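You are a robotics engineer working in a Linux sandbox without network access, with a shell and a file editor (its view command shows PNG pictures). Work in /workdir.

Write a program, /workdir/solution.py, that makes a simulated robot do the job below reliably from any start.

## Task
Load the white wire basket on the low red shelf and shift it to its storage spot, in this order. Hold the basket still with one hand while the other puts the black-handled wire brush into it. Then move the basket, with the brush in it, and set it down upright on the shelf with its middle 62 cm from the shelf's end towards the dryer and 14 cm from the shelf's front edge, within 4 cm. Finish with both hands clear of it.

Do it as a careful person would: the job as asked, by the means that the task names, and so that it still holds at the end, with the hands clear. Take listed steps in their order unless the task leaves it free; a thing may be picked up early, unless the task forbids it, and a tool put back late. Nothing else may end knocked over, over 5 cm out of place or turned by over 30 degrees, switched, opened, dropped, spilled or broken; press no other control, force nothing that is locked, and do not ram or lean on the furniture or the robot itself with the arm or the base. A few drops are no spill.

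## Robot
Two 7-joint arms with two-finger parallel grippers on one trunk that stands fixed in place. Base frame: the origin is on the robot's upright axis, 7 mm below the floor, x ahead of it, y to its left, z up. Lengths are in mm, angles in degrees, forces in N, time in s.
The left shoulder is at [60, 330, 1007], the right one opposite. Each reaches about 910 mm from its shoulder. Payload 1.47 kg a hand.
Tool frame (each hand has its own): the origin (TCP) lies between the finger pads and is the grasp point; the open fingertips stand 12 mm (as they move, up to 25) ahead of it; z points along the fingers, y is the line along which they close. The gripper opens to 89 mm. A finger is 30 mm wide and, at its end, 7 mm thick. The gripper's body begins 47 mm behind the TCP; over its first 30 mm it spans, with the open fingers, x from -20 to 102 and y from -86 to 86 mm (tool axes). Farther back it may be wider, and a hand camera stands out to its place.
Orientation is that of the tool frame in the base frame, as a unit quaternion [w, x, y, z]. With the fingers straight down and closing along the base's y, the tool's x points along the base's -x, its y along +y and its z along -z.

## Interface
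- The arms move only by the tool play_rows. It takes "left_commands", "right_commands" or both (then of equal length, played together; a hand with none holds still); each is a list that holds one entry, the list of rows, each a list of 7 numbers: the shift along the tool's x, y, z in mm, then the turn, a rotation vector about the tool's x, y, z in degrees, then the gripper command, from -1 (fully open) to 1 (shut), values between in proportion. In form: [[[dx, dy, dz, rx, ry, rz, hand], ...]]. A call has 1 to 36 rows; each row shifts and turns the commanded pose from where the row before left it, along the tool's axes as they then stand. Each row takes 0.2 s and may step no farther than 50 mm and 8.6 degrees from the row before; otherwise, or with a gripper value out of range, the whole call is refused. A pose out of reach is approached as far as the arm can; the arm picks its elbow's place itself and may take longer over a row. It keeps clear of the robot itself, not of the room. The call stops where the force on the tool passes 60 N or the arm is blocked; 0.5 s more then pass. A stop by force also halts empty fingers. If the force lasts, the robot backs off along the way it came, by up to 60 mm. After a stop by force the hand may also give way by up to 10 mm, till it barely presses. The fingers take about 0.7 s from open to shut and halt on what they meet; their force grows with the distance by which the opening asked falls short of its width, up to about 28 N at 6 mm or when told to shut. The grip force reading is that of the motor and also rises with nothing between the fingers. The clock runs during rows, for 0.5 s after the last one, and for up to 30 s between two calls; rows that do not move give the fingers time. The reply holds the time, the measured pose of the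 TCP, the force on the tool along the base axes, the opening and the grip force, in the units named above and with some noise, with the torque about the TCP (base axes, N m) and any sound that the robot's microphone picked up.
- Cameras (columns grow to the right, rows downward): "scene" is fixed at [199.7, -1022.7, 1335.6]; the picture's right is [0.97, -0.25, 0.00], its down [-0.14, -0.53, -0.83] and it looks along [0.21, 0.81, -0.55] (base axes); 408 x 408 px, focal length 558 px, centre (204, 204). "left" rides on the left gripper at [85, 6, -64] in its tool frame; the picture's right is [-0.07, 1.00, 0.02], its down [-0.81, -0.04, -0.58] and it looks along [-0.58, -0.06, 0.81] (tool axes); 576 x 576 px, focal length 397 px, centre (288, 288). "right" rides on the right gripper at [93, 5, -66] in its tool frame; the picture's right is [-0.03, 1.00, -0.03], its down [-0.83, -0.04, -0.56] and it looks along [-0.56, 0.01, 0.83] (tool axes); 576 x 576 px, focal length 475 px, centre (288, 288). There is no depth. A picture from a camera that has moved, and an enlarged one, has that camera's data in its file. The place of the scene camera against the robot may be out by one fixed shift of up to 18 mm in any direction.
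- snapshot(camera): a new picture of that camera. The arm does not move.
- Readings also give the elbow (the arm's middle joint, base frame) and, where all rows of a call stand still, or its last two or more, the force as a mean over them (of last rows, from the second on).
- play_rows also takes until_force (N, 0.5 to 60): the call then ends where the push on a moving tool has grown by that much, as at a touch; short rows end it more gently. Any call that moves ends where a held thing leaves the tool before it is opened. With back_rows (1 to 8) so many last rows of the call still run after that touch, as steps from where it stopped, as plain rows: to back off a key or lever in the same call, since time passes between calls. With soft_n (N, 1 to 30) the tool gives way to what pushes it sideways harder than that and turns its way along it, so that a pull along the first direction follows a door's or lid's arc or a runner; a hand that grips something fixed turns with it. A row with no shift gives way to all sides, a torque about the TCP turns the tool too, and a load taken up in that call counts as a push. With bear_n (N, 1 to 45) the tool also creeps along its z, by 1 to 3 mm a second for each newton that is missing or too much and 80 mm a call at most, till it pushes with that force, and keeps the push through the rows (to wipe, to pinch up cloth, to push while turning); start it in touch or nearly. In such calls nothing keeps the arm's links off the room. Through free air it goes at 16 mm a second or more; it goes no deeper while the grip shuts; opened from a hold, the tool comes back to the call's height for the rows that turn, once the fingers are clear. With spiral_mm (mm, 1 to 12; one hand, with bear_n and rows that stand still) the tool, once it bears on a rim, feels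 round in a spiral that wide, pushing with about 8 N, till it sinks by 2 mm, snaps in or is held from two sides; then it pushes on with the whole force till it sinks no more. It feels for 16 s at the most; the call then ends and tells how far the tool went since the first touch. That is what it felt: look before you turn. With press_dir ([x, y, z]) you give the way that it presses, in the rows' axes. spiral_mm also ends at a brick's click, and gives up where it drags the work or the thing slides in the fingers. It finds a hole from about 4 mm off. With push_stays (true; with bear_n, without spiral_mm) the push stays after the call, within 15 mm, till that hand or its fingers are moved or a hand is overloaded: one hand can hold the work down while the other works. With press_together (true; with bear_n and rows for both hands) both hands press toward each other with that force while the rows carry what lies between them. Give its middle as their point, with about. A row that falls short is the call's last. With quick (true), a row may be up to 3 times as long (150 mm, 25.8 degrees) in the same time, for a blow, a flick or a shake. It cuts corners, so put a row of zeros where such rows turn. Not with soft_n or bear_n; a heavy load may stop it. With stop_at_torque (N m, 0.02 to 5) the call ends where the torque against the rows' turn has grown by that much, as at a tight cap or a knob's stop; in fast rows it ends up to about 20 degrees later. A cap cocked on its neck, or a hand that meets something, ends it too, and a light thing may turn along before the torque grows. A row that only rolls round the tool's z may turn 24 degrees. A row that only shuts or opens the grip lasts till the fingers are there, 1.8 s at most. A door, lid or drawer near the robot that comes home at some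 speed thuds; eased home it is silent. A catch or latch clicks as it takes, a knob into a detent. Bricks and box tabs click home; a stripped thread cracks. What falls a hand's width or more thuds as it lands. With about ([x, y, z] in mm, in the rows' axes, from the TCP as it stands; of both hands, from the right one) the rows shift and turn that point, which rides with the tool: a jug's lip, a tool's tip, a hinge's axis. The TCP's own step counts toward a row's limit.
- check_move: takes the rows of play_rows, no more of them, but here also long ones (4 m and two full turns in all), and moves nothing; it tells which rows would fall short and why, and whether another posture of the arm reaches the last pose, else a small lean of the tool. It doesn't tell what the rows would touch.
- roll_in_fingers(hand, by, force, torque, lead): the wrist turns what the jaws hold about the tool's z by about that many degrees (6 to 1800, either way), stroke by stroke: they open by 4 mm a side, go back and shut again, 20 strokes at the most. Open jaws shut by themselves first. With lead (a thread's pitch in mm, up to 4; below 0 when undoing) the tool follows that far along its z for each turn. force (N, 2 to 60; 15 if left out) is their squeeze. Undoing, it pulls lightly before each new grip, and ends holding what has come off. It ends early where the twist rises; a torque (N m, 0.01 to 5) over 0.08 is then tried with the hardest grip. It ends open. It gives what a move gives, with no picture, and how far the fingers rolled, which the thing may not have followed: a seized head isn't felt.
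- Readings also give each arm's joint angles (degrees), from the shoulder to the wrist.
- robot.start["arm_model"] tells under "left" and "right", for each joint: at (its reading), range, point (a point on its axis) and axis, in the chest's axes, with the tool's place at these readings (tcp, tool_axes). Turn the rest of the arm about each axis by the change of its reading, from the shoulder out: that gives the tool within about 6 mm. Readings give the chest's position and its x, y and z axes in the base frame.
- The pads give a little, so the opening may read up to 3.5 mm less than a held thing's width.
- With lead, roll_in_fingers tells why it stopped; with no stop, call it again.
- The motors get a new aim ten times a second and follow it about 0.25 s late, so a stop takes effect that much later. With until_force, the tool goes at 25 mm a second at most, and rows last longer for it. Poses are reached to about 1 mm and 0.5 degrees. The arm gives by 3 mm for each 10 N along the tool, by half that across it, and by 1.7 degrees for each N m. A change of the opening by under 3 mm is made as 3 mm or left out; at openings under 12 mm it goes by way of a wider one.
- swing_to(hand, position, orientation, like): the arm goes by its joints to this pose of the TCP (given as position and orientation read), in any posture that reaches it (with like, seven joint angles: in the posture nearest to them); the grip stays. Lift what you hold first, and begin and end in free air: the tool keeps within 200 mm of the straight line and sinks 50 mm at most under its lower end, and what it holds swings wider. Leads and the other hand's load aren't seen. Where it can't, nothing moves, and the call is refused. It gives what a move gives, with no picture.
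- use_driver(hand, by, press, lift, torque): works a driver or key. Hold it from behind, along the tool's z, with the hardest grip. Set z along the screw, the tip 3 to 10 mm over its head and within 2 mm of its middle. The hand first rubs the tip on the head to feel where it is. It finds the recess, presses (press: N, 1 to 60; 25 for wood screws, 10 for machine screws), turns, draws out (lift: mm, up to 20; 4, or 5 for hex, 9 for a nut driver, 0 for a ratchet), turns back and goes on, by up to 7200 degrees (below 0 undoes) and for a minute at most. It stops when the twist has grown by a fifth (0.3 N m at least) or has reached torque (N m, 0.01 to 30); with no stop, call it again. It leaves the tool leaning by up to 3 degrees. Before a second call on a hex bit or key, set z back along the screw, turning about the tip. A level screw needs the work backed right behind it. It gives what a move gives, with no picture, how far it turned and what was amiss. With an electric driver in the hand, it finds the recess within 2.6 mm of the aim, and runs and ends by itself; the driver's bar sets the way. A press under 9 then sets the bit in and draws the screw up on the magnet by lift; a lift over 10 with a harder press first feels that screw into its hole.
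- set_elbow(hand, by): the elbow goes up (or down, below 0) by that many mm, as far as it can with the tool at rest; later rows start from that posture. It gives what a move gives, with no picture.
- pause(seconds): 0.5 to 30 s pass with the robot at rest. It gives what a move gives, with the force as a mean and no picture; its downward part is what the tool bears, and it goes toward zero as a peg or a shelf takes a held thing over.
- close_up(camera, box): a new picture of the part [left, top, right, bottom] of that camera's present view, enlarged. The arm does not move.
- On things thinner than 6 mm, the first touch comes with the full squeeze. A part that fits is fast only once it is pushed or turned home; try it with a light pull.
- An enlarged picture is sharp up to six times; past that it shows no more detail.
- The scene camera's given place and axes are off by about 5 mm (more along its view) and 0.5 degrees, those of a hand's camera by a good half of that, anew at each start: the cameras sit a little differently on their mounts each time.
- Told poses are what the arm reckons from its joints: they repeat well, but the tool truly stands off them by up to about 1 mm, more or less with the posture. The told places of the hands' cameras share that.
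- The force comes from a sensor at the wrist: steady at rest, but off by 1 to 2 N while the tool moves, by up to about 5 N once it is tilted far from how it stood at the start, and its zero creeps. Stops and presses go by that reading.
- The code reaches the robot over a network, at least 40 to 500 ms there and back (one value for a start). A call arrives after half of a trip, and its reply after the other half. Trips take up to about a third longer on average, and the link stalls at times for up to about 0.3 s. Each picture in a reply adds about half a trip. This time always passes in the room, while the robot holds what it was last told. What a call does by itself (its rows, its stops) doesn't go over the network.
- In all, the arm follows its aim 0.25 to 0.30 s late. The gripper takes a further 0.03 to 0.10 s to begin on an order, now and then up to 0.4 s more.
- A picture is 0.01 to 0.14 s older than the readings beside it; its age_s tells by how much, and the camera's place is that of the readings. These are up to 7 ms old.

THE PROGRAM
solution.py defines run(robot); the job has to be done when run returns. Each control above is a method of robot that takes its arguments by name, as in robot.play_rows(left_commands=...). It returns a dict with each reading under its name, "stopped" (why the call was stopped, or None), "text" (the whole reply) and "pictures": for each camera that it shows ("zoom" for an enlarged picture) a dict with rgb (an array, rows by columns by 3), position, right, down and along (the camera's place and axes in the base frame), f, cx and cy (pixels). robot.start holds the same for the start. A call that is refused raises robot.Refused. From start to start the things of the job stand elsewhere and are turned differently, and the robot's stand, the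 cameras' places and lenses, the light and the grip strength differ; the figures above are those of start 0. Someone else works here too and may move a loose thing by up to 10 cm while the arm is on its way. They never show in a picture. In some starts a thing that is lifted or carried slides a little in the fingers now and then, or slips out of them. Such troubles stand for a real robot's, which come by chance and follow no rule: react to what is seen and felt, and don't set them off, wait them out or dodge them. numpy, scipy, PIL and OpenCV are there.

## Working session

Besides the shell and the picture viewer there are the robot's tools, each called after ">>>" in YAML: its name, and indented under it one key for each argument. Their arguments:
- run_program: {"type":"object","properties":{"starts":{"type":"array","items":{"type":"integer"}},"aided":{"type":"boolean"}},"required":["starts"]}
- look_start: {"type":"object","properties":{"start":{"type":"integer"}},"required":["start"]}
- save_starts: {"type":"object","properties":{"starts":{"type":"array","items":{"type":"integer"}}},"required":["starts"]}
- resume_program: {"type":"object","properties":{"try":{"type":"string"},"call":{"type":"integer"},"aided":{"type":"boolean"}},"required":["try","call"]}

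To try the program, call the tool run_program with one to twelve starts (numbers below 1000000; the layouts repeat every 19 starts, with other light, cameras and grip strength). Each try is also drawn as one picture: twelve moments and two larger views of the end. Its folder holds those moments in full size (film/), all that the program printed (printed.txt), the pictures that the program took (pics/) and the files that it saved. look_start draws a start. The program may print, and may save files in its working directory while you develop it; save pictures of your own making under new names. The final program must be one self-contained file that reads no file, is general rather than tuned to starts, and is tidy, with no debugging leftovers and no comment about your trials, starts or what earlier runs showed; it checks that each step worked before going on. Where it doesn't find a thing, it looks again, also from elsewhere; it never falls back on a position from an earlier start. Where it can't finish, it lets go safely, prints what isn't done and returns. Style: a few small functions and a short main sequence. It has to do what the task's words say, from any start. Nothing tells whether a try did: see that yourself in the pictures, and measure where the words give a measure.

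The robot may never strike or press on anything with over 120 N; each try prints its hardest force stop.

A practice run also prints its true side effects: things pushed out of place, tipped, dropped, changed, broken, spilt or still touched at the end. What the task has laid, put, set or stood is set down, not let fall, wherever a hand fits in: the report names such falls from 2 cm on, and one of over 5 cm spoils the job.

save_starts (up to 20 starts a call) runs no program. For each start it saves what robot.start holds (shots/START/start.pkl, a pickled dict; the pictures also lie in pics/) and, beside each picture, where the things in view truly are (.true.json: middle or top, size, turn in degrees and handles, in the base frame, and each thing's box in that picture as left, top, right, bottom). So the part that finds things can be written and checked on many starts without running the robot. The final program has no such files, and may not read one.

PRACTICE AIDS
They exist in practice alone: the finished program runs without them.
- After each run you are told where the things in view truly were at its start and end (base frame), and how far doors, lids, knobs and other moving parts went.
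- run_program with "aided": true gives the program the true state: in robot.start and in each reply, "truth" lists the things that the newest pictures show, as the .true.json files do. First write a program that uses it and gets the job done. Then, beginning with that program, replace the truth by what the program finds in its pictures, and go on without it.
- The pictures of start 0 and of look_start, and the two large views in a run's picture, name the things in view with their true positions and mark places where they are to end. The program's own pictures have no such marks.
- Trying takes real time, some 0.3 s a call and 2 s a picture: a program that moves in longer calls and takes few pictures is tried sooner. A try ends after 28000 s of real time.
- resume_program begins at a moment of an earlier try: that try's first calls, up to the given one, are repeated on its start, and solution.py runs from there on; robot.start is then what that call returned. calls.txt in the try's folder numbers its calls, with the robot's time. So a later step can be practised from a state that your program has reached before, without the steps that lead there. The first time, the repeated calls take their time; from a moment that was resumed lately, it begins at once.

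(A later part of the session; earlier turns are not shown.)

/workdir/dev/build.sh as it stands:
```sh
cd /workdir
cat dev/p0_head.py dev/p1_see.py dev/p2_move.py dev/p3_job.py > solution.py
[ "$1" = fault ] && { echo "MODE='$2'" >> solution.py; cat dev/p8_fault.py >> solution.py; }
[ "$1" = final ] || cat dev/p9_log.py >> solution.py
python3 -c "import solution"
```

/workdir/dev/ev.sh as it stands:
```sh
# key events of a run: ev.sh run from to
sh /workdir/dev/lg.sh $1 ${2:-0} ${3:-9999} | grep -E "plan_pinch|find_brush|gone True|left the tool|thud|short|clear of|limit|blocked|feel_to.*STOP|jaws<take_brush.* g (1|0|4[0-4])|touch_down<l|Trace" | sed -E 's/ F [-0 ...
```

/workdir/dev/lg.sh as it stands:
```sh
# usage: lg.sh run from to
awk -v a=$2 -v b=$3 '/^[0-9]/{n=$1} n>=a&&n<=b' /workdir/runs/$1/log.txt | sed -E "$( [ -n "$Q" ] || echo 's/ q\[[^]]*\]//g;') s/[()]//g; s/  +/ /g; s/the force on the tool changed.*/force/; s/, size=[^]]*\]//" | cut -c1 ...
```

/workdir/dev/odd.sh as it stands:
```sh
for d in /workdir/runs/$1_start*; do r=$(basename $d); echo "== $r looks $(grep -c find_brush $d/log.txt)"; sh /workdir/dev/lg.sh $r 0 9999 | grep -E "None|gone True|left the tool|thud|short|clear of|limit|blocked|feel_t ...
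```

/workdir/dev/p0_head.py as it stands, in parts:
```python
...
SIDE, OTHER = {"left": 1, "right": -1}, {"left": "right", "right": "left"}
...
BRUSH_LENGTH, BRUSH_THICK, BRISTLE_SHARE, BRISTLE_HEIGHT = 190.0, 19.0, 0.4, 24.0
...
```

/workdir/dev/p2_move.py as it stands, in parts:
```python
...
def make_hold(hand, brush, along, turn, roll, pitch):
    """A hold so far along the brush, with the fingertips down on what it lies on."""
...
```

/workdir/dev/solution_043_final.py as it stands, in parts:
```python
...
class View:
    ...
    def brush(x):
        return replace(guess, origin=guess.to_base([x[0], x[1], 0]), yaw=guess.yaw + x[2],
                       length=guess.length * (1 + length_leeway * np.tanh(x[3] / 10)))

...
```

```bash
cd /workdir && cat dev/p3_job.py
```

```text
# ---------------------------------------------------------------- the job

def first_look(rig):
    """Draw the hands back, turn their cameras to the far side and find the shelf roughly."""
    views = [View(rig.robot.start["pictures"][hand]) for hand in SIDE]
    for turn in (0, -25, 25):
        rig.move({hand: Frame(np.zeros(3), turn).pose([450, 220 * side, 960, 0, 0, 22]) for hand, side in SIDE.items()})
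        views += [rig.look(hand) for hand in SIDE]
        shelf = find_shelf(views[2:], rough_shelf_height(views))
        if shelf:
            return shelf
    raise Trouble("the red shelf was not found")


def survey(rig):
    """Measure the shelf, the basket and the other things, from several places along the shelf."""
    shelf = first_look(rig)
    for shift in (0, -60, 60):
        views = {hand: [] for hand in SIDE}
        for stations in ((200, 620), (310, 780), (420, 940)):
            rig.move({hand: look_pose(shelf, station + shift, 25) for hand, station in zip(SIDE, stations)})
            for hand in SIDE:
                views[hand].append(rig.look(hand))
        both = views["left"] + views["right"]
        shelf = find_shelf(both, rough_shelf_height(both)) or shelf
        basket = find_basket(views["left"], shelf)
        measured = basket and find_shelf(both, basket.origin[2] - WIRE_RADIUS)
        if measured and views["left"][0].sees(measured.to_base([[measured.depth / 2, 40, 0]])).all():
            return Scene(measured, basket, find_clutter(views["right"], measured))
    raise Trouble("the basket or the shelf's end was not found")


def travel(rig, scene, hand, goal, load=None):
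    """Rise to the goal's height and go there. True if the hand arrived."""
    arrived = rig.rise_to([hand], goal[2]) and rig.follow({hand: plan_path(rig, scene, hand, goal, load)[0]})
    if load is None:
        rig.raise_elbows([hand])
    return arrived


def stand_back(rig, scene, stations):
    """Open the hands named and take each up to where it looks down, so far from the shelf's end."""
    if any(rig.gap[hand] == 0 for hand in stations):
        rig.jaws(stations, READY_GAP)
    rig.rise_to(stations, scene.height(TRAVEL_HEIGHT))
    goals = {hand: look_pose(scene.shelf, np.clip(station, 150, 1000), 18) for hand, station in stations.items()}
    # The hand that moves outward goes first, to make way for the other.
    for hand in sorted(goals, key=lambda hand: SIDE[hand] * (rig.pose(hand) - goals[hand])[1]):
        travel(rig, scene, hand, goals[hand])
    for hand in goals:
        rig.unwind(hand)


def look_around(rig, scene, first_viewpoint=0):
    """Let go, and find the basket and the brush anew from above. Gives the brush."""
    for shift in np.roll((0, 120, -110), -first_viewpoint):
        stand_back(rig, scene, {"left": 310 + shift, "right": 690 + shift})
        views = [rig.look(hand).hide(scene.clutter) for hand in SIDE]
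        basket = find_basket(nearest_first(views, scene.basket.origin)[:1], scene.shelf, scene.basket.size)
        brush = find_brush(views, scene.shelf)
        if basket and brush:
            scene.basket = basket
            return brush
    raise Trouble("the brush was not found" if basket else "the basket was not found")


def take_end(rig, scene, hand):
    """Grip this hand's end of the basket, looking again on the way down. True if it is held."""
    for _ in range(TRIES):
        if rig.holds(hand):
            break
        rig.jaws([hand], READY_GAP)
        expected, grip = scene.basket, plan_end_grip(rig, scene, hand)
        above = at_height(grip, scene.height(TRAVEL_HEIGHT))
        if not (travel(rig, scene, hand, above) and rig.move({hand: raised(grip, 70)})):
            break
        found = find_basket([rig.look(hand)], scene.shelf, expected.size)
        if not found:
            break
        scene.basket = found
        grip = plan_end_grip(rig, scene, hand)
        if found.matches(expected, 15, 4) and rig.move({hand: raised(grip, 50)}) and rig.feel_to(hand, grip):
            seen, share = fit_basket([rig.look(hand)], found, 0)
            if share > 0.3 and seen.matches(found, 8, 3):
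                rig.jaws([hand], 0)
    return rig.holds(hand)


def take_brush(rig, scene, hold, brush):
    """Grip the brush with the fingertips down on the shelf, looking again on the way. True if it is held."""
    hand, pose = hold.hand, rate(rig, scene, hold, brush.place())[0]
    high, near, hover, low = (drawn_off(pose, z)[0] for z in (TRAVEL_HEIGHT - 25, 180, 55, 15))
    if not rig.holds(OTHER[hand]):
        stand_back(rig, scene, {OTHER[hand]: scene.from_end(brush) + 380 * SIDE[hand]})
    rig.jaws([hand], hold.width + 27)
    if not (travel(rig, scene, hand, high) and rig.move({hand: near}, 25.0) and rig.feel_to(hand, hover)):
        return False
    if brush_is_gone(rig.look(hand), brush):
        return False
    rig.feel_to(hand, low)
    if not rig.touch_down([hand], 35, 3.0) or rig.pose(hand)[2] > low[2]:
        return False
    # The fingertips come forward as they shut, but in a rolled hand the lower one also rises.
    rig.lift([hand], hold.width / 10 - abs(pose[4]) / 4)
    rig.jaws([hand], 0)
    return abs(rig.opening(hand) - hold.width) < 8


def take_firmly(rig, scene, regrip, brush):
    """Prop the brush up by an end, so that the other hand gets its whole pads on the handle. True if it has."""
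    helper = regrip.end.hand
    propped = take_brush(rig, scene, regrip.end, brush) and rig.lift([helper], PROP_LIFT, 8.0)
    if not (propped and take_brush(rig, scene, regrip.middle, brush)):
        return False
    rig.jaws([helper], regrip.end.width + 22)
    return rig.move({helper: drawn_off(rig.pose(helper)[None], TRAVEL_HEIGHT - 45)[0]}, 25.0)


def lay_brush(rig, scene, hold, places):
    """Carry the brush to one of these places, low if the way is clear, and lay it there. True if it was laid."""
    hand = hold.hand
    goal = plan_lay(rig, scene, hold, places, rig.pose(hand))[0]
    low = at_height(goal, min(rig.pose(hand)[2], goal[2] + 10) + LOW_LIFT)
    if rig.pose(hand)[2] < low[2] and plan_path(rig, scene, hand, low, hold.load)[1]:
        arrived = travel(rig, scene, hand, low, hold.load)
    else:
        # A brush that has tipped in the fingers is pushed level again as its low end lands.
        arrived = (travel(rig, scene, hand, scene.over_rim(goal), hold.load)
                   and rig.move({hand: raised(low, 90)}, 25.0) and rig.feel_to(hand, low, 15.0))
    if not (arrived and rig.holds(hand) and rig.touch_down([hand], 3 * LOW_LIFT, 7.0) and rig.holds(hand)):
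        return False
    rig.jaws([hand], RELEASE_GAP)
    return rig.rise_to([hand], scene.height(TRAVEL_HEIGHT))


def put_in(rig, scene, hold):
    """Lay the held brush in the basket while the other hand holds that still. True if it went so."""
    holder, places = OTHER[hold.hand], scene.basket_places(hold.hand)
    if hold.hand == "left" and not rig.holds(holder):
        # The left hand goes ahead, or the arms would cross.
        goal = plan_lay(rig, scene, hold, places, rig.pose("left"))[0]
        if not (travel(rig, scene, "left", scene.over_rim(goal), hold.load) and rig.holds("left")):
            return False
    return take_end(rig, scene, holder) and lay_brush(rig, scene, hold, places) and rig.holds(holder)


def lay_again(rig, scene, hold, brush, from_above):
    """Pick up a brush that fell into the basket and lay it down properly. True if it was laid."""
    if not (take_end(rig, scene, OTHER[hold.hand]) and take_brush(rig, scene, hold, brush)):
        return False
    if from_above:
        rig.lift([hold.hand], scene.basket.size[2])
    return lay_brush(rig, scene.held_by(OTHER[hold.hand]), hold, scene.places_anew(hold.hand, brush))


def advance_brush(rig, scene, brush):
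    """Do the next thing that brings the brush nearer the basket. True once it has been laid in it."""
    best, here = (plan_regrip(rig, scene, brush, places) for places in (scene.shelf_places(), brush.place()))
    if here.merit > max(best.merit - 0.55, POOR_MERIT):
        return take_firmly(rig, scene, here, brush) and put_in(rig, scene, here.middle)
    roomy = best.merit - 0.55 > POOR_MERIT
    places = {hand: either_way(best.place) if roomy else scene.basket_places(hand) for hand in SIDE}
    # The pipe runs along only a part of the wall, so a hold that it might block is still worth a gentle try.
    hold = (plan_pinch(rig, brush, {hand: (scene, places[hand]) for hand in SIDE})
            or plan_pinch(rig, brush, {hand: (replace(scene, piped=False), places[hand]) for hand in SIDE}))
    if not hold:
        raise Trouble("no hand can get at the brush")
    if take_brush(rig, scene, hold, brush):
        if not roomy:
            return put_in(rig, scene, hold)
        lay_brush(rig, scene, hold, places[hold.hand])
    return False


def load_basket(rig, scene):
    """Look and act in turn, till the brush has been laid in the basket and is seen there."""
    laid, held, retakes = False, False, 0
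    for attempt in range(3 * TRIES):
        brush = look_around(rig, scene, attempt // 4)
        if not scene.contains(brush):
            laid = advance_brush(rig, scene, brush)
        elif laid:
            return
        else:
            choices = {hand: (scene.held_by(OTHER[hand]), scene.places_anew(hand, brush)) for hand in SIDE}
            hold, retakes = plan_pinch(rig, brush, choices), retakes + 1
            if not hold or retakes > 3:
                print("The brush fell into the basket and could not be laid down anew.")
                return
            laid = lay_again(rig, scene, hold, brush, from_above=not held)
        held = any(map(rig.holds, SIDE))
        if not laid:
            let_go(rig)
    raise Trouble("the brush could not be laid in the basket")


def carry_basket(rig, scene):
    """With a hand at each end, lift the basket a little and bring it over its spot."""
    basket, spot = scene.basket, scene.spot()
    shift, turn = (spot.origin - basket.origin) * [1, 1, 0], wrap(spot.yaw - basket.yaw, 180)
    if not rig.lift(SIDE, CARRY_LIFT, 6.0):
        return
    shares = (1 - np.cos(np.linspace(0, np.pi, 4 + int(max(np.linalg.norm(shift) / 14, abs(turn) / 1.5))))) / 2
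    paths = {}
    for hand in SIDE:
        grip = np.r_[basket.to_local(rig.pose(hand)[:3]), rig.pose(hand)[3:] - [basket.yaw, 0, 0]]
        paths[hand] = np.array([Frame(basket.origin + k * shift, basket.yaw + k * turn).pose(grip) for k in shares])
    if all(map(rig.holds, SIDE)):
        rig.follow(paths)


def shift_basket(rig, scene):
    """Carry the basket and look, till it is seen at its spot with the brush in it."""
    for _ in range(TRIES):
        if all(take_end(rig, scene, hand) for hand in SIDE):
            carry_basket(rig, scene)
        if all(map(rig.holds, SIDE)):
            rig.touch_down(SIDE, CARRY_LIFT + 10, 5.0)
        else:
            let_go(rig)
        brush = look_around(rig, scene)
        if not scene.contains(brush):
            load_basket(rig, scene)
        elif np.linalg.norm((scene.basket.origin - scene.spot().origin)[:2]) < 20:
            return
    raise Trouble("the basket is not at its storage spot")


def check_hands_clear(rig, scene):
    if any(pose[2] < scene.over_rim(pose)[2] for pose in map(rig.pose, SIDE)):
        raise Trouble("a hand is not clear of the basket")


def let_go(rig):
    """Set down whatever is held and open the hands."""
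    for hand in filter(rig.holds, SIDE):
        rig.touch_down([hand], 300, 4.0)
    rig.jaws(SIDE, READY_GAP)


def run(robot):
    rig = Rig(robot)
    try:
        scene = survey(rig)
        load_basket(rig, scene)
        shift_basket(rig, scene)
        check_hands_clear(rig, scene)
        print("Done: the basket stands at its storage spot with the brush in it.")
    except (Trouble, robot.Refused) as reason:
        print("Not done:", reason)
        let_go(rig)
        rig.rise_to(SIDE, robot.start["left_position"][2])
```

```bash
cd /workdir && cat dev/p2_move.py; cat dev/p8_fault.py
```

```text
# ---------------------------------------------------------------- moving

def tool_axes(poses):
    return Rotation.from_euler("ZXY", np.asarray(poses)[..., 3:] + [0, 180, 0], degrees=True)


def raised(pose, by):
    return pose + [0, 0, by, 0, 0, 0]


def at_height(pose, z):
    return raised(pose, z - pose[2])


def shifted(poses, by):
    """The poses, moved in level axes that turn with their yaws."""
    return np.c_[poses[:, :3] + Rotation.from_euler("z", poses[:, 3:4], degrees=True).apply(by), poses[:, 3:]]


def capped(vectors, length):
    return vectors * length / np.maximum(np.linalg.norm(vectors, axis=1, keepdims=True), length)


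def jaw_command(gap):
    return 1 - 2 * gap / FULL_GAP


class Rig:
    """The robot, worked by poses in the base frame."""

    def __init__(self, robot):
        self.robot, self.reading = robot, robot.start
        self.gap = dict.fromkeys(SIDE, FULL_GAP)
        # The last joint tells which way round a wrist is wound.
        self.yaw = {hand: arm["at"][6] * arm["axis"][6][2] for hand, arm in robot.start["arm_model"].items()}

    def pose(self, hand):
        w, x, y, z = self.reading[hand + "_orientation"]
        upright = Rotation.from_quat([x, y, z, w]) * tool_axes(np.zeros(6))
        yaw, roll, pitch = upright.as_euler("ZXY", degrees=True)
        return np.r_[self.reading[hand + "_position"], self.yaw[hand] + wrap(yaw - self.yaw[hand]), roll, -pitch]

    def opening(self, hand):
        return self.reading[hand + "_finger_gap"]

    def force(self, hand):
        return np.linalg.norm(self.reading[hand + "_ft_force"])

    def holds(self, hand):
        return self.gap[hand] == 0 and self.opening(hand) > 2

    def look(self, hand):
        pose, half = self.pose(hand), self.opening(hand) / 2
        fingers = [grid([-19, 19], [s * (half - 4), s * (half + 22)], [-45, 28 if half < 35 else 18]) for s in (1, -1)]
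        picture = self.robot.snapshot(camera=hand)["pictures"][hand]
        return View(picture, [pose[:3] + tool_axes(pose).apply(box.reshape(-1, 3)) for box in fingers])

    def joints(self, hand):
        """The places of the shoulder, the elbow and the wrist at the start."""
        return np.array(self.robot.start["arm_model"][hand]["point"])[[1, 3, 5]] + self.robot.start["chest position"]

    def spare_reach(self, hand, poses):
        """By how much the arm could still stretch at these poses."""
        arm, (shoulder, elbow, wrist) = self.robot.start["arm_model"][hand], self.joints(hand)
        to_wrist = np.array(arm["tool_axes"]) @ np.subtract(arm["point"][5], arm["tcp"])
        to_shoulder = tool_axes(poses).inv().apply(shoulder - poses[:, :3])
        needed = np.hypot(np.hypot(*to_shoulder.T[:2]) - np.hypot(*to_wrist[:2]), to_shoulder[:, 2] - to_wrist[2])
        return np.linalg.norm(elbow - shoulder) + np.linalg.norm(wrist - elbow) - needed

    def bearing(self, hand, poses):
        """The yaws at which the wrist is not twisted at these places."""
        x, y, _ = (poses[:, :3] - self.joints(hand)[0]).T
        return np.degrees(np.arctan2(y, x))

    def rows(self, hand, path):
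        axes = tool_axes(path)
        shifts = axes[:-1].inv().apply(np.diff(path[:, :3], axis=0))
        turns = (axes[:-1].inv() * axes[1:]).as_rotvec(degrees=True)
        return np.c_[capped(shifts, 49), capped(turns, 8.5), np.full(len(turns), jaw_command(self.gap[hand]))].tolist()

    def play(self, paths, **options):
        """Go through up to 37 poses with each hand that moves. True if the hands got to the last."""
        commands = {hand + "_commands": [self.rows(hand, path)] for hand, path in paths.items()}
        loaded = list(filter(self.holds, SIDE))
        self.reading = self.robot.play_rows(**commands, **options)
        for hand in filterfalse(self.holds, loaded):
            print(f"The {hand} hand lost its hold at {self.reading['time']:.0f} s.")
        for hand, path in paths.items():
            self.yaw[hand] = path[:, 3].mean()
            self.yaw[hand] = self.pose(hand)[3]
        misses = [self.pose(hand) - path[-1] for hand, path in paths.items()]
        return not self.reading["stopped"] and np.abs(misses).max() < 6

    def follow(self, paths, **options):
        """Go through any number of poses. Where the arms fall short, raise the elbows and go on once more."""
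        done, retried = 0, False
        while done < max(map(len, paths.values())) - 1:
            parts = {hand: np.r_[[self.pose(hand)], path[done + 1:done + 37]] for hand, path in paths.items()}
            if self.play(parts, **options):
                done += 36
            elif retried or self.reading["stopped"] or max(map(self.force, paths)) > 10:
                return False
            else:
                self.raise_elbows(SIDE)
                misses = sum(np.abs(part[:-1] - self.pose(hand)).sum(1) for hand, part in parts.items())
                done, retried = done + np.argmin(misses), True
        return True

    def move(self, goals, step=35.0, **options):
        """Go straight to a pose with each hand named, by at most step in a row."""
        ways = [goal - self.pose(hand) for hand, goal in goals.items()]
        count = 2 + int(max(max(np.linalg.norm(way[:3]) / step, np.abs(way[3:]).sum() / 8) for way in ways))
        return self.follow({hand: np.linspace(self.pose(hand), goal, count) for hand, goal in goals.items()}, **options)

    def raise_elbows(self, hands):
        """An elbow that has sunk to one side gets in the other arm's way."""
        for hand in hands:
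            for _ in range(TRIES):
                before = self.reading[hand + "_elbow"]
                self.reading = self.robot.set_elbow(hand=hand, by=400)
                if np.linalg.norm(np.subtract(self.reading[hand + "_elbow"], before)) < 20:
                    break

    def unwind(self, hand):
        """Reset an arm whose joints have wound far round. A wrist swings out as it does so, hence backs off first."""
        shoulder, wrist = np.abs(self.reading[hand + "_joint angles"])[[2, 4]] > [60, 100]
        if not (shoulder or wrist):
            return
        pose = self.pose(hand)
        if not wrist or self.move({hand: shifted(pose[None], [-80, 0, 0])[0]}):
            position, orientation = raised(self.pose(hand), 60)[:3], np.roll(tool_axes(pose).as_quat(), 1)
            with suppress(self.robot.Refused):
                self.reading = self.robot.swing_to(hand=hand, position=position.tolist(),
                                                   orientation=orientation.tolist(), like=EASY_POSTURE)
        self.move({hand: pose})

    def lift(self, hands, by, step=20.0):
        return self.move({hand: raised(self.pose(hand), by) for hand in hands}, step)

    def rise_to(self, hands, z):
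        goals = {hand: at_height(self.pose(hand), z) for hand in hands if self.pose(hand)[2] < z - 5}
        return not goals or self.move(goals, 25.0)

    def feel_to(self, hand, goal, force=8.0):
        """Go slowly to a pose, stopping at any touch. True if nothing was in the way."""
        return self.move({hand: goal}, 8.0, until_force=force)

    def touch_down(self, hands, most, force):
        """Sink slowly till something is felt. True if it was."""
        self.move({hand: raised(self.pose(hand), -most) for hand in hands}, 2.0, until_force=force)
        return bool(self.reading["stopped"])

    def jaws(self, hands, gap):
        self.gap.update(dict.fromkeys(hands, gap))
        row = [0.0] * 6 + [jaw_command(gap)]
        self.reading = self.robot.play_rows(**{hand + "_commands": [[row]] for hand in hands})


# ---------------------------------------------------------------- planning

# The half open hand as balls (x, y, z, radius; tool axes): fingers, knuckles, body, wrist, camera.
HAND_BALLS = np.array(
    [(x, y, z, 8) for x, y, z in product((-8, 8), (-29, 29), (15, -5, -25))]
    + [(x, y, -50, 12) for x, y in product((-6, 6), (-62, 62))]
    + [(0, y, z, 38) for y, z in product((-18, 18), (-78, -110, -142))]
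    + [(0, 0, z, 48) for z in (-185, -225, -265)]
    + [(-36, 0, -105, 26), (0, -45, -165, 14), (60, 0, -92, 15), (90, 3, -66, 25)], float)
LOOK_HEIGHT, TRAVEL_HEIGHT, OVER_RIM = 480.0, 360.0, 120.0
LOW_LIFT, PROP_LIFT, CARRY_LIFT = 15.0, 17.0, 30.0
POOR_MERIT = -3.0


@dataclass
class Scene:
    shelf: Shelf
    basket: Basket
    clutter: np.ndarray
    piped: bool = True

    def height(self, above_shelf):
        return self.shelf.origin[2] + above_shelf

    def over_rim(self, pose):
        return at_height(pose, self.height(self.basket.size[2] + OVER_RIM))

    def from_end(self, thing):
        return -self.shelf.to_local(thing.origin)[1]

    def spot(self):
        return Frame(self.shelf.to_base([SPOT_FROM_FRONT, -SPOT_FROM_END, 0]), self.shelf.yaw)

    def contains(self, brush):
        return bool(np.all(np.abs(self.basket.to_local(brush.ends())[:, :2]) < self.basket.size[:2] / 2 + 10))

    def held_by(self, hand):
        """The scene, with the space taken up in which this hand holds its end of the basket."""
        along = SIDE[hand] * (self.basket.size[1] / 2 + np.arange(-70, 71, 20))
        space = grid(np.arange(-140, 121, 20), along, np.arange(self.basket.size[2], 600, 20))
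        return replace(self, clutter=np.r_[self.clutter, self.basket.to_base(space.reshape(-1, 3))])

    def basket_places(self, hand):
        """Places for the brush in this hand's half of the basket."""
        local = grid([-15, 0, 15], SIDE[hand] * np.arange(0, 61, 15), [BRUSH_THICK / 2], [70, 90, 110], [0], [0])
        return either_way(self.basket.pose(local.reshape(-1, 6)))

    def places_anew(self, hand, brush):
        """Places for a brush that is in the basket already: it may also go back to where it lay."""
        return np.r_[self.basket_places(hand), brush.place()]

    def shelf_places(self):
        """Places for the brush on the shelf beside the basket."""
        along = -np.arange(self.from_end(self.basket) + self.basket.size[1] / 2 + 60, 1000, 20)
        local = grid(np.arange(90, 151, 15), along, [BRUSH_THICK / 2], np.arange(0, 180, 15), [0], [0])
        return self.shelf.pose(local.reshape(-1, 6))

    def room_around(self, poses, balls):
        """For each pose, the least gap from the balls to the wall, its pipe, the basket and the other things."""
        wires = wire_points(self.basket.size)[0]
        sides = [wires[wires[:, 2] == self.basket.size[2]] * [1, 1, k] for k in np.arange(0.08, 1, 0.08)]
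        obstacles = cKDTree(np.r_[self.basket.to_base(np.concatenate([wires] + sides)), self.clutter])
        centres = poses[:, None, :3] + np.einsum("nij,kj->nki", tool_axes(poses).as_matrix(), balls[:, :3])
        local = self.shelf.to_local(centres)
        to_wall = self.shelf.depth - local[..., 0]
        to_pipe = np.hypot(to_wall - 10, np.maximum(np.abs(local[..., 2] - PIPE_HEIGHT) - 10, 0)) - PIPE_RADIUS
        gaps = [obstacles.query(centres, distance_upper_bound=120)[0], to_wall] + [to_pipe] * self.piped
        return (np.min(gaps, axis=0) - balls[:, 3]).min(1)

    def room_for(self, poses, load):
        """The room for a hand. One with a load also has to keep back from the shelf's front edge."""
        if load is None:
            return self.room_around(poses, HAND_BALLS)
        from_front = self.shelf.to_local(poses[:, :3])[:, 0]
        return np.minimum(self.room_around(poses, np.r_[HAND_BALLS, load]), from_front - 45)


@dataclass
class Hold:
    """A hand on the brush: its pose in the brush's axes, the width gripped, and the brush as balls (tool axes)."""
    hand: str
    grip: np.ndarray
    width: float
    load: np.ndarray


@dataclass
class Regrip:
    """Where the brush lies while one hand props it up by an end and the other takes its middle."""
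    place: np.ndarray
    middle: Hold
    end: Hold
    merit: float


def either_way(places):
    return np.r_[places, places + [0, 0, 0, 180, 0, 0]]


def drawn_off(poses, by):
    """The poses, raised. A hand that leans far over to its camera's side also backs off that way."""
    return shifted(poses, [by * np.tan(np.radians(max(-poses[0, 5] - 15, 0))), 0, by])


def look_pose(shelf, from_end, pitch):
    return shelf.pose([shelf.depth - 150, -from_end, LOOK_HEIGHT, 0, 0, pitch])


def merit(room, reach):
    """Grows with the room and the reach to spare, less and less as they become ample."""
    return -np.exp((8 - room) / 8) - np.exp((8 - reach) / 10)


def make_hold(hand, brush, along, turn, roll, pitch):
    """A hold so far along the brush, with the fingertips down on what it lies on."""
    bristles = brush.side * BRISTLE_HEIGHT
    gripped = bristles * (along > brush.length * (0.5 - BRISTLE_SHARE))
    axes = tool_axes([0, 0, 0, turn, roll, pitch])
    tips = axes.apply(grid([-15, 15], [-32, 32], [22]).reshape(-1, 3))
    point = np.array([along, gripped / 2 - 0.8 * tips[:, 1].mean(), -tips[:, 2].min() - BRUSH_THICK / 2])
    end = brush.length / 2 - 8
    outline = [(x, 0, 0) for x in np.linspace(-end, end, 7)] + [(end, bristles - 8 * brush.side, 0)]
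    load = np.c_[axes.inv().apply(outline - point), np.full(len(outline), 12)]
    return Hold(hand, np.r_[point, turn, roll, pitch], BRUSH_THICK + abs(gripped), load)


def rate(rig, scene, hold, places, load=None):
    """The hand's poses for the brush at these places, and the merit of each."""
    poses = shifted(places, hold.grip[:3]) + hold.grip * [0, 0, 0, 1, 1, 1]
    bearing = rig.bearing(hold.hand, poses)
    twist = wrap(poses[:, 3] - bearing)
    poses[:, 3] = bearing + twist
    room = scene.room_for(np.concatenate([drawn_off(poses, 25 * k) for k in range(7)]), load).reshape(7, -1).min(0)
    return poses, merit(room, rig.spare_reach(hold.hand, poses)) - (twist / 220) ** 6


def plan_lay(rig, scene, hold, places, start):
    """The best pose in which to lay the brush at one of these places, coming from a pose; and its merit."""
    poses, merits = rate(rig, scene, hold, places, hold.load)
    merits -= np.abs(poses[:, 3] - start[3]) / 600 + np.linalg.norm((poses - start)[:, :2], axis=1) / 2000
    return poses[np.argmax(merits)], merits.max()


def plan_pinch(rig, brush, choices):
    """The hold that suits both taking the brush and laying it down, or None. Each hand has a scene and places."""
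    def worth(hold):
        scene, places = choices[hold.hand]
        (start,), (taking,) = rate(rig, scene, hold, brush.place())
        if taking < POOR_MERIT / 2:
            return -np.inf
        awkward = np.abs(hold.grip) @ [3, 0, 0, 0, 2, 1] / 100
        return taking + plan_lay(rig, scene, hold, places, start)[1] - awkward

    grips = list(product((-12, -35, -65, 50), (0, 180), range(-24, 25, 8), (-15, 0, 15, 30)))
    hold = max((make_hold(hand, brush, *grip) for hand in SIDE for grip in grips), key=worth)
    return hold if worth(hold) > 1.5 * POOR_MERIT else None


def plan_regrip(rig, scene, brush, places):
    """The best of these places for both hands on the brush, back to back and each on its own side."""
    plans = []
    for hand, way in product(SIDE, (1, -1)):
        middle = make_hold(hand, brush, 6 * way - 13, 90 - 90 * way, 0, -15)
        end = make_hold(OTHER[hand], brush, -5 - 76 * way, 90 + 90 * way, 0, -27)
        poses, merits = rate(rig, scene, middle, places, middle.load)
        merits += rate(rig, scene, end, places)[1] - (wrap(poses[:, 3] - 90 * SIDE[hand]) / 70) ** 4
        best = np.argmax(merits)
        laying = plan_lay(rig, scene, middle, scene.basket_places(hand), poses[best])[1]
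        plans.append(Regrip(places[best:best + 1], middle, end, merits[best] + laying - 0.6 * (hand == "left")))
    return max(plans, key=lambda plan: plan.merit)


def plan_path(rig, scene, hand, goal, load):
    """The way to a pose, bowed where that gives more room; and whether it is as clear as its ends."""
    start = at_height(rig.pose(hand), max(rig.pose(hand)[2], goal[2] - 5))
    distance, turn = np.linalg.norm((goal - start)[:3]), np.abs(goal - start)[3:].sum()

    def path(bow, count):
        return np.linspace(start, goal, count) + np.outer(np.sin(np.linspace(0, np.pi, count)), [*bow, 0, 0, 0, 0])

    def worth(bow):
        poses = path(bow, 20)
        return merit(scene.room_for(poses, load), rig.spare_reach(hand, poses)).mean() - np.hypot(*bow) / 3000

    bows = np.linspace(-1, 1, 7) * min(distance / 2 + turn, 120)
    bow = max(product(bows, bows), key=worth)
    poses = path(bow, 2 + int(max((distance + np.pi * np.hypot(*bow)) / 32, turn / 8)))
    room = scene.room_for(poses, load)
    return poses, room.min() > min(room[0], room[-1], 15) - 3


def plan_end_grip(rig, scene, hand):
    """A pose that pinches rim and handle at this hand's end of the basket, leaning off the wall as needed."""
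    _, length, height = scene.basket.size
    along = SIDE[hand] * (length + HANDLE_OUT) / 2
    poses = scene.basket.pose([(0, along, 0, 0, 0, pitch) for pitch in range(15, 41, 5)])
    poses[:, 2] = scene.height(height + 2 * WIRE_RADIUS)
    scores = merit(scene.room_around(poses, HAND_BALLS[-1:]), rig.spare_reach(hand, poses)) - poses[:, 5] / 200
    return poses[np.argmax(scores)]



# ---- fault injection (development only)
_rng=np.random.default_rng()
_state=dict(looks=0,dropped=0)
_la=look_around
def look_around(rig,scene,*a):
    b=_la(rig,scene,*a); _state['looks']+=1
    def moved(t,lo,hi,turn,ok):
        while 1:
            a=_rng.uniform(0,6.28); d=_rng.uniform(15,100); n=replace(t,origin=t.origin+[d*np.cos(a),d*np.sin(a),0],yaw=t.yaw+_rng.uniform(-turn,turn))
            if lo<scene.shelf.to_local(n.origin)[0]<hi and ok(scene.from_end(n)): _LOG.append(f'FAULT None moved {type(t).__name__} {n.origin-t.origin} {n.yaw-t.yaw:.0f}'); return n
    if 'brush' in MODE and _state['looks'] in(1,3) and not scene.contains(b): b=moved(b,70,200,20,lambda u:scene.from_end(scene.basket)+300<u<840)
    if 'basket' in MODE and (_state['looks']==2 or scene.contains(b) and not _state.get('b')):
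        _state['b']=scene.contains(b); scene.basket=moved(scene.basket,85,160,12,lambda u:200<u<440)
    return b
_tr=travel
def travel(rig,scene,hand,goal,load=None):
    if 'drop' in MODE and load is not None and goal[2]>scene.height(200) and not _state['dropped']:
        _state['dropped']=1
        if not rig.rise_to([hand],goal[2]): return False
        p=plan_path(rig,scene,hand,goal,load)[0]
        y=scene.basket.to_local(p[:,:3])[:,1]; want=-180+_rng.uniform(-90,130); k=max(2,np.argmin(abs(y-want))+1)
        rig.follow({hand:p[:k]}); rig.jaws([hand],24); rig.jaws([hand],0); _LOG.append(f'FAULT None drop at {y[k-1]:.0f}'); return False
    return _tr(rig,scene,hand,goal,load)
_lb=load_basket
def load_basket(rig,scene):
    if 'wall' in MODE and not _state.get('w'):
        _state['w']=1; b=look_around(rig,scene); sc=replace(scene,piped=False)
        pl=either_way(scene.shelf.pose([[_rng.uniform(212,226),-660,9.5,90+_rng.uniform(-8,8),0,0]]))
        h=plan_pinch(rig,b,dict.fromkeys(SIDE,(sc,pl))); take_brush(rig,sc,h,b) and lay_brush(rig,sc,h,pl); let_go(rig)
    return _lb(rig,scene)
```

```bash
cd /workdir && sed -i 's/abs(pose\[4\]) \/ 4/abs(hold.grip[4]) \/ 4/' dev/p3_job.py && sh dev/build.sh fault wall && grep -n "hold.grip\[4\]" solution.py
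```

```text
841:    rig.lift([hand], hold.width / 10 - abs(hold.grip[4]) / 4)
```

>>> run_program:
  starts: [0,35,10,3,6]
  aided: true

```text
start 0: the program ran to its end; ended at 154 s after 72 calls; force stops 0; side effects: none; picture: runs/047_start0/film.png
truly, at the start (base frame, mm): wire brush middle [474.0, -263.0, 486.0], turned 79.0 degrees; freezer basket middle [483.0, 119.0, 562.0], turned -170.0 degrees; low red shelf top [500.0, -369.0, 477.0], turned -3.0 degrees; wood filler tube middle [547.0, -462.0, 621.0], turned -49.0 degrees; stir stick middle [417.0, -558.0, 614.0], turned 2.0 degrees; stir stick middle [410.0, -550.0, 598.0], turned -6.0 degrees; painters caulk tube middle [555.0, -590.0, 621.0], turned -106.0 degrees
truly, at the end (base frame, mm): wire brush middle [610.0, -192.0, 486.0], turned 86.0 degrees; freezer basket middle [483.0, 119.0, 562.0], turned -170.0 degrees; low red shelf top [500.0, -369.0, 477.0], turned -3.0 degrees; wood filler tube middle [547.0, -462.0, 621.0], turned -49.0 degrees
Not done: no hand can get at the brush

start 35: the program ran to its end; ended at 324 s after 159 calls; force stops 0; side effects: none; picture: runs/047_start35/film.png
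truly, at the start (base frame, mm): wire brush middle [586.0, -80.0, 489.0], turned -94.0 degrees; freezer basket middle [520.0, 275.0, 564.0], turned 27.0 degrees; low red shelf top [592.0, -258.0, 480.0], turned 6.0 degrees
truly, at the end (base frame, mm): wire brush middle [566.0, -42.0, 495.0], turned -102.0 degrees; freezer basket middle [570.0, -36.0, 564.0], turned 7.0 degrees; low red shelf top [592.0, -258.0, 480.0], turned 6.0 degrees
truly, parts that move: caulking gun trigger turns from 0 (shut) to 20 (open) degrees: -0 at the start, -0 to -0 on the way, -0 at the end
Done: the basket stands at its storage spot with the brush in it.

start 10: the program ran to its end; ended at 315 s after 159 calls; force stops 0; side effects: none; picture: runs/047_start10/film.png
truly, at the start (base frame, mm): wire brush middle [455.0, -332.0, 471.0], turned -89.0 degrees; freezer basket middle [506.0, 118.0, 547.0], turned -6.0 degrees; low red shelf top [464.0, -400.0, 462.0], turned -6.0 degrees
truly, at the end (base frame, mm): wire brush middle [486.0, -218.0, 477.0], turned -75.0 degrees; freezer basket middle [483.0, -186.0, 547.0], turned -6.0 degrees; low red shelf top [464.0, -400.0, 462.0], turned -6.0 degrees
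truly, parts that move: caulking gun trigger turns from 0 (shut) to 20 (open) degrees: -0 at the start, -0 to -0 on the way, -0 at the end
Done: the basket stands at its storage spot with the brush in it.

start 3: the program ran to its end; ended at 317 s after 156 calls; force stops 0; side effects: none; picture: runs/047_start3/film.png
truly, at the start (base frame, mm): wire brush middle [530.0, -63.0, 480.0], turned -1.0 degrees; freezer basket middle [523.0, 271.0, 556.0], turned 180.0 degrees; low red shelf top [611.0, -270.0, 471.0], turned 4.0 degrees; wood filler tube middle [706.0, -358.0, 625.0], turned -121.0 degrees; painters caulk tube middle [678.0, -451.0, 625.0], turned -49.0 degrees
truly, at the end (base frame, mm): wire brush middle [587.0, -53.0, 486.0], turned 74.0 degrees; freezer basket middle [600.0, -54.0, 556.0], turned -176.0 degrees; wood filler tube middle [706.0, -358.0, 625.0], turned -121.0 degrees
Done: the basket stands at its storage spot with the brush in it.

start 6: the program ran to its end; ended at 332 s after 165 calls; force stops 0; side effects: none; picture: runs/047_start6/film.png
truly, at the start (base frame, mm): wire brush middle [655.0, -206.0, 480.0], turned 52.0 degrees; freezer basket middle [612.0, 215.0, 555.0], turned 175.0 degrees; low red shelf top [595.0, -305.0, 471.0], turned 0.0 degrees; wood filler tube middle [652.0, -398.0, 614.0], turned -105.0 degrees
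truly, at the end (base frame, mm): wire brush middle [588.0, -87.0, 486.0], turned 111.0 degrees; freezer basket middle [600.0, -83.0, 555.0], turned -180.0 degrees; low red shelf top [595.0, -305.0, 471.0], turned 0.0 degrees
truly, parts that move: caulking gun trigger turns from 0 (shut) to 20 (open) degrees: -0 at the start, -0 to -0 on the way, -0 at the end
Done: the basket stands at its storage spot with the brush in it.
```

```bash
cd /workdir && sh dev/odd.sh 047 2>&1 | tail -30; echo; sh dev/ev.sh 047_start0 | tail -30
```

```text
== 047_start0 looks 3
 plan_pinch None
 plan_pinch None
== 047_start10 looks 5
 plan_pinch None
== 047_start3 looks 5
 plan_pinch None
== 047_start35 looks 5
 plan_pinch None
== 047_start6 looks 5
 plan_pinch None

 find_brush Brush[ 485. , -267.7, 487.9], yaw=78.46, length=182.46, side=1
 plan_pinch 'right', [-12. , 7.2, 23.6, 0. , -24. , 0. ]
38 t76.0 touch_down<lay_brush |r 584 -208 508 a 92 -24 0 g 21.1 STOP row 12 right hand: force
 find_brush Brush[ 590.8, -195.7, 487.9], yaw=92.39, length=181.17, side=1
 plan_pinch 'right', [ 50. , 18.9, 26.5, 180. , 24. , -15. ]
62 t128.5 jaws<take_brush |r 572 -145 517 a -87 25 -15 g 0.0
 find_brush Brush[ 619.3, -196.4, 487.9], yaw=86.28, length=182.34, side=1
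 plan_pinch None
 plan_pinch None
```

View /workdir/runs/047_start0/film.png

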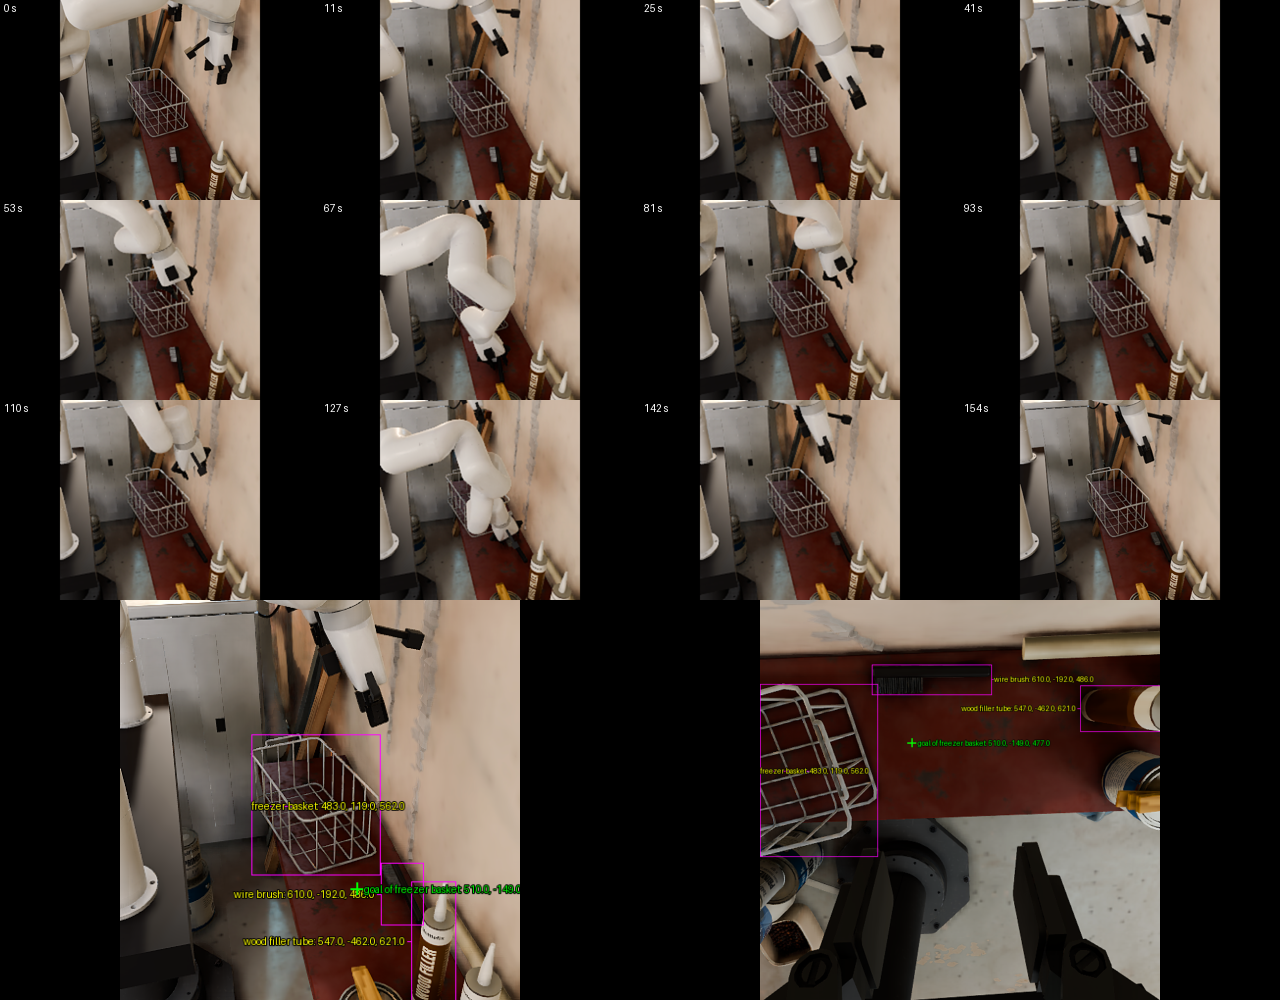

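```bash
cd /workdir && python3 - <<'E'
p='dev/p2_move.py'; s=open(p).read()
old="""    hold = max((make_hold(hand, brush, *grip) for hand in SIDE for grip in grips), key=worth)
"""
new="""    holds = [make_hold(hand, brush, *grip) for hand in SIDE for grip in grips]
    # The upper finger of a rolled hand must not pass over the brush.
    hold = max((h for h in holds if h.width * np.radians(abs(h.grip[4])) < BRUSH_THICK / 2), key=worth)
"""
assert old in s; open(p,'w').write(s.replace(old,new))
E
grep -n "BRUSH_THICK\b.*=\|BRISTLE_HEIGHT.*=" dev/p0_head.py; for s in 35 10 3 6; do sh dev/ev.sh 047_start$s | grep -i "pinch\|lost"; done; sh dev/build.sh fault wall
```

```text
26:BRUSH_LENGTH, BRUSH_THICK, BRISTLE_SHARE, BRISTLE_HEIGHT = 190.0, 19.0, 0.4, 24.0
 plan_pinch 'right', [-12. , -7.2, 23.6, 0. , 24. , 0. ]
 plan_pinch None
 plan_pinch 'right', [-12. , -7.2, 23.6, 180. , -24. , 0. ]
 plan_pinch 'right', [-12. , -7.2, 23.6, 180. , -24. , 0. ]
 plan_pinch None
 plan_pinch 'right', [-12. , -7.2, 23.6, 180. , -24. , 0. ]
 plan_pinch 'right', [-12. , 7.2, 23.6, 0. , -24. , 0. ]
 plan_pinch None
 plan_pinch 'right', [-12. , 7.2, 23.6, 0. , -24. , 0. ]
 plan_pinch 'right', [-12. , 7.2, 23.6, 180. , 24. , 0. ]
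 plan_pinch None
 plan_pinch 'right', [-12. , 7.2, 23.6, 0. , -24. , 0. ]
```

>>> run_program:
  starts: [0,19,12,14]
  aided: true

```text
start 0: the program ran to its end; ended at 390 s after 183 calls; force stops 0; side effects: none; picture: runs/048_start0/film.png
truly, at the start (base frame, mm): wire brush middle [474.0, -263.0, 486.0], turned 79.0 degrees; freezer basket middle [483.0, 119.0, 562.0], turned -170.0 degrees; low red shelf top [500.0, -369.0, 477.0], turned -3.0 degrees; wood filler tube middle [547.0, -462.0, 621.0], turned -49.0 degrees; stir stick middle [417.0, -558.0, 614.0], turned 2.0 degrees; stir stick middle [410.0, -550.0, 598.0], turned -6.0 degrees; painters caulk tube middle [555.0, -590.0, 621.0], turned -106.0 degrees
truly, at the end (base frame, mm): wire brush middle [486.0, -163.0, 492.0], turned 110.0 degrees; freezer basket middle [516.0, -141.0, 562.0], turned 177.0 degrees; low red shelf top [500.0, -369.0, 477.0], turned -3.0 degrees; wood filler tube middle [547.0, -462.0, 621.0], turned -49.0 degrees
truly, parts that move: caulking gun trigger turns from 0 (shut) to 20 (open) degrees: -0 at the start, -0 to -0 on the way, -0 at the end
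The right hand lost its hold at 135 s.
Done: the basket stands at its storage spot with the brush in it.

start 19: the program ran to its end; ended at 317 s after 164 calls; force stops 0; side effects: none; picture: runs/048_start19/film.png
truly, at the start (base frame, mm): wire brush middle [474.0, -263.0, 486.0], turned 79.0 degrees; freezer basket middle [483.0, 119.0, 562.0], turned -170.0 degrees; low red shelf top [500.0, -369.0, 477.0], turned -3.0 degrees
truly, at the end (base frame, mm): wire brush middle [475.0, -177.0, 492.0], turned 106.0 degrees; freezer basket middle [512.0, -152.0, 562.0], turned 178.0 degrees; low red shelf top [500.0, -369.0, 477.0], turned -3.0 degrees; wood filler tube middle [547.0, -462.0, 621.0], turned -49.0 degrees
truly, parts that move: caulking gun trigger turns from 0 (shut) to 20 (open) degrees: -0 at the start, -0 to -0 on the way, -0 at the end
Done: the basket stands at its storage spot with the brush in it.

start 12: the program ran to its end; ended at 309 s after 171 calls; force stops 0; side effects: none; picture: runs/048_start12/film.png
truly, at the start (base frame, mm): wire brush middle [445.0, -179.0, 489.0], turned -167.0 degrees; freezer basket middle [498.0, 103.0, 564.0], turned 170.0 degrees; low red shelf top [496.0, -415.0, 480.0], turned -4.0 degrees; wood filler tube middle [564.0, -534.0, 614.0], turned -60.0 degrees; painters caulk tube middle [549.0, -614.0, 614.0], turned -83.0 degrees
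truly, at the end (base frame, mm): wire brush middle [487.0, -225.0, 495.0], turned 105.0 degrees; freezer basket middle [516.0, -196.0, 564.0], turned 176.0 degrees; low red shelf top [496.0, -415.0, 480.0], turned -4.0 degrees
Done: the basket stands at its storage spot with the brush in it.

start 14: the program ran to its end; ended at 377 s after 169 calls; force stops 0; side effects: none; picture: runs/048_start14/film.png
truly, at the start (base frame, mm): wire brush middle [283.0, -515.0, 478.0], turned 106.0 degrees; freezer basket middle [616.0, -209.0, 553.0], turned -37.0 degrees; low red shelf top [227.0, -634.0, 469.0], turned -41.0 degrees; stir stick middle [45.0, -731.0, 605.0], turned -36.0 degrees; stir stick middle [44.0, -725.0, 595.0], turned -40.0 degrees; stir stick middle [44.0, -719.0, 589.0], turned -44.0 degrees; painters caulk tube middle [152.0, -842.0, 613.0], turned -177.0 degrees; wood filler tube middle [211.0, -786.0, 613.0], turned -89.0 degrees; fire stop tube middle [25.0, -888.0, 613.0], turned -150.0 degrees; enamel paint can middle [60.0, -707.0, 528.0], turned -121.0 degrees; caulking gun trigger middle [-76.0, -776.0, 498.0], turned to -0.0 degrees (shut 0.0, open 20.0); caulking gun middle [-95.0, -823.0, 498.0], turned -55.0 degrees; interior paint can middle [-139.0, -1051.0, 757.0], turned -141.0 degrees; used caulk cartridge middle [-115.0, -890.0, 494.0], turned -55.0 degrees
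truly, at the end (base frame, mm): wire brush middle [343.0, -466.0, 484.0], turned 69.0 degrees; freezer basket middle [374.0, -474.0, 553.0], turned -41.0 degrees; low red shelf top [227.0, -634.0, 469.0], turned -41.0 degrees; wood filler tube middle [211.0, -786.0, 613.0], turned -89.0 degrees; stir stick middle [45.0, -731.0, 605.0], turned -36.0 degrees; stir stick middle [44.0, -725.0, 595.0], turned -40.0 degrees; stir stick middle [44.0, -719.0, 589.0], turned -44.0 degrees; painters caulk tube middle [152.0, -842.0, 613.0], turned -177.0 degrees; enamel paint can middle [60.0, -707.0, 528.0], turned -121.0 degrees; fire stop tube middle [25.0, -888.0, 613.0], turned -150.0 degrees
truly, parts that move: caulking gun trigger turns from 0 (shut) to 20 (open) degrees: -0 at the start, -0 to -0 on the way, -0 at the end
Done: the basket stands at its storage spot with the brush in it.
```

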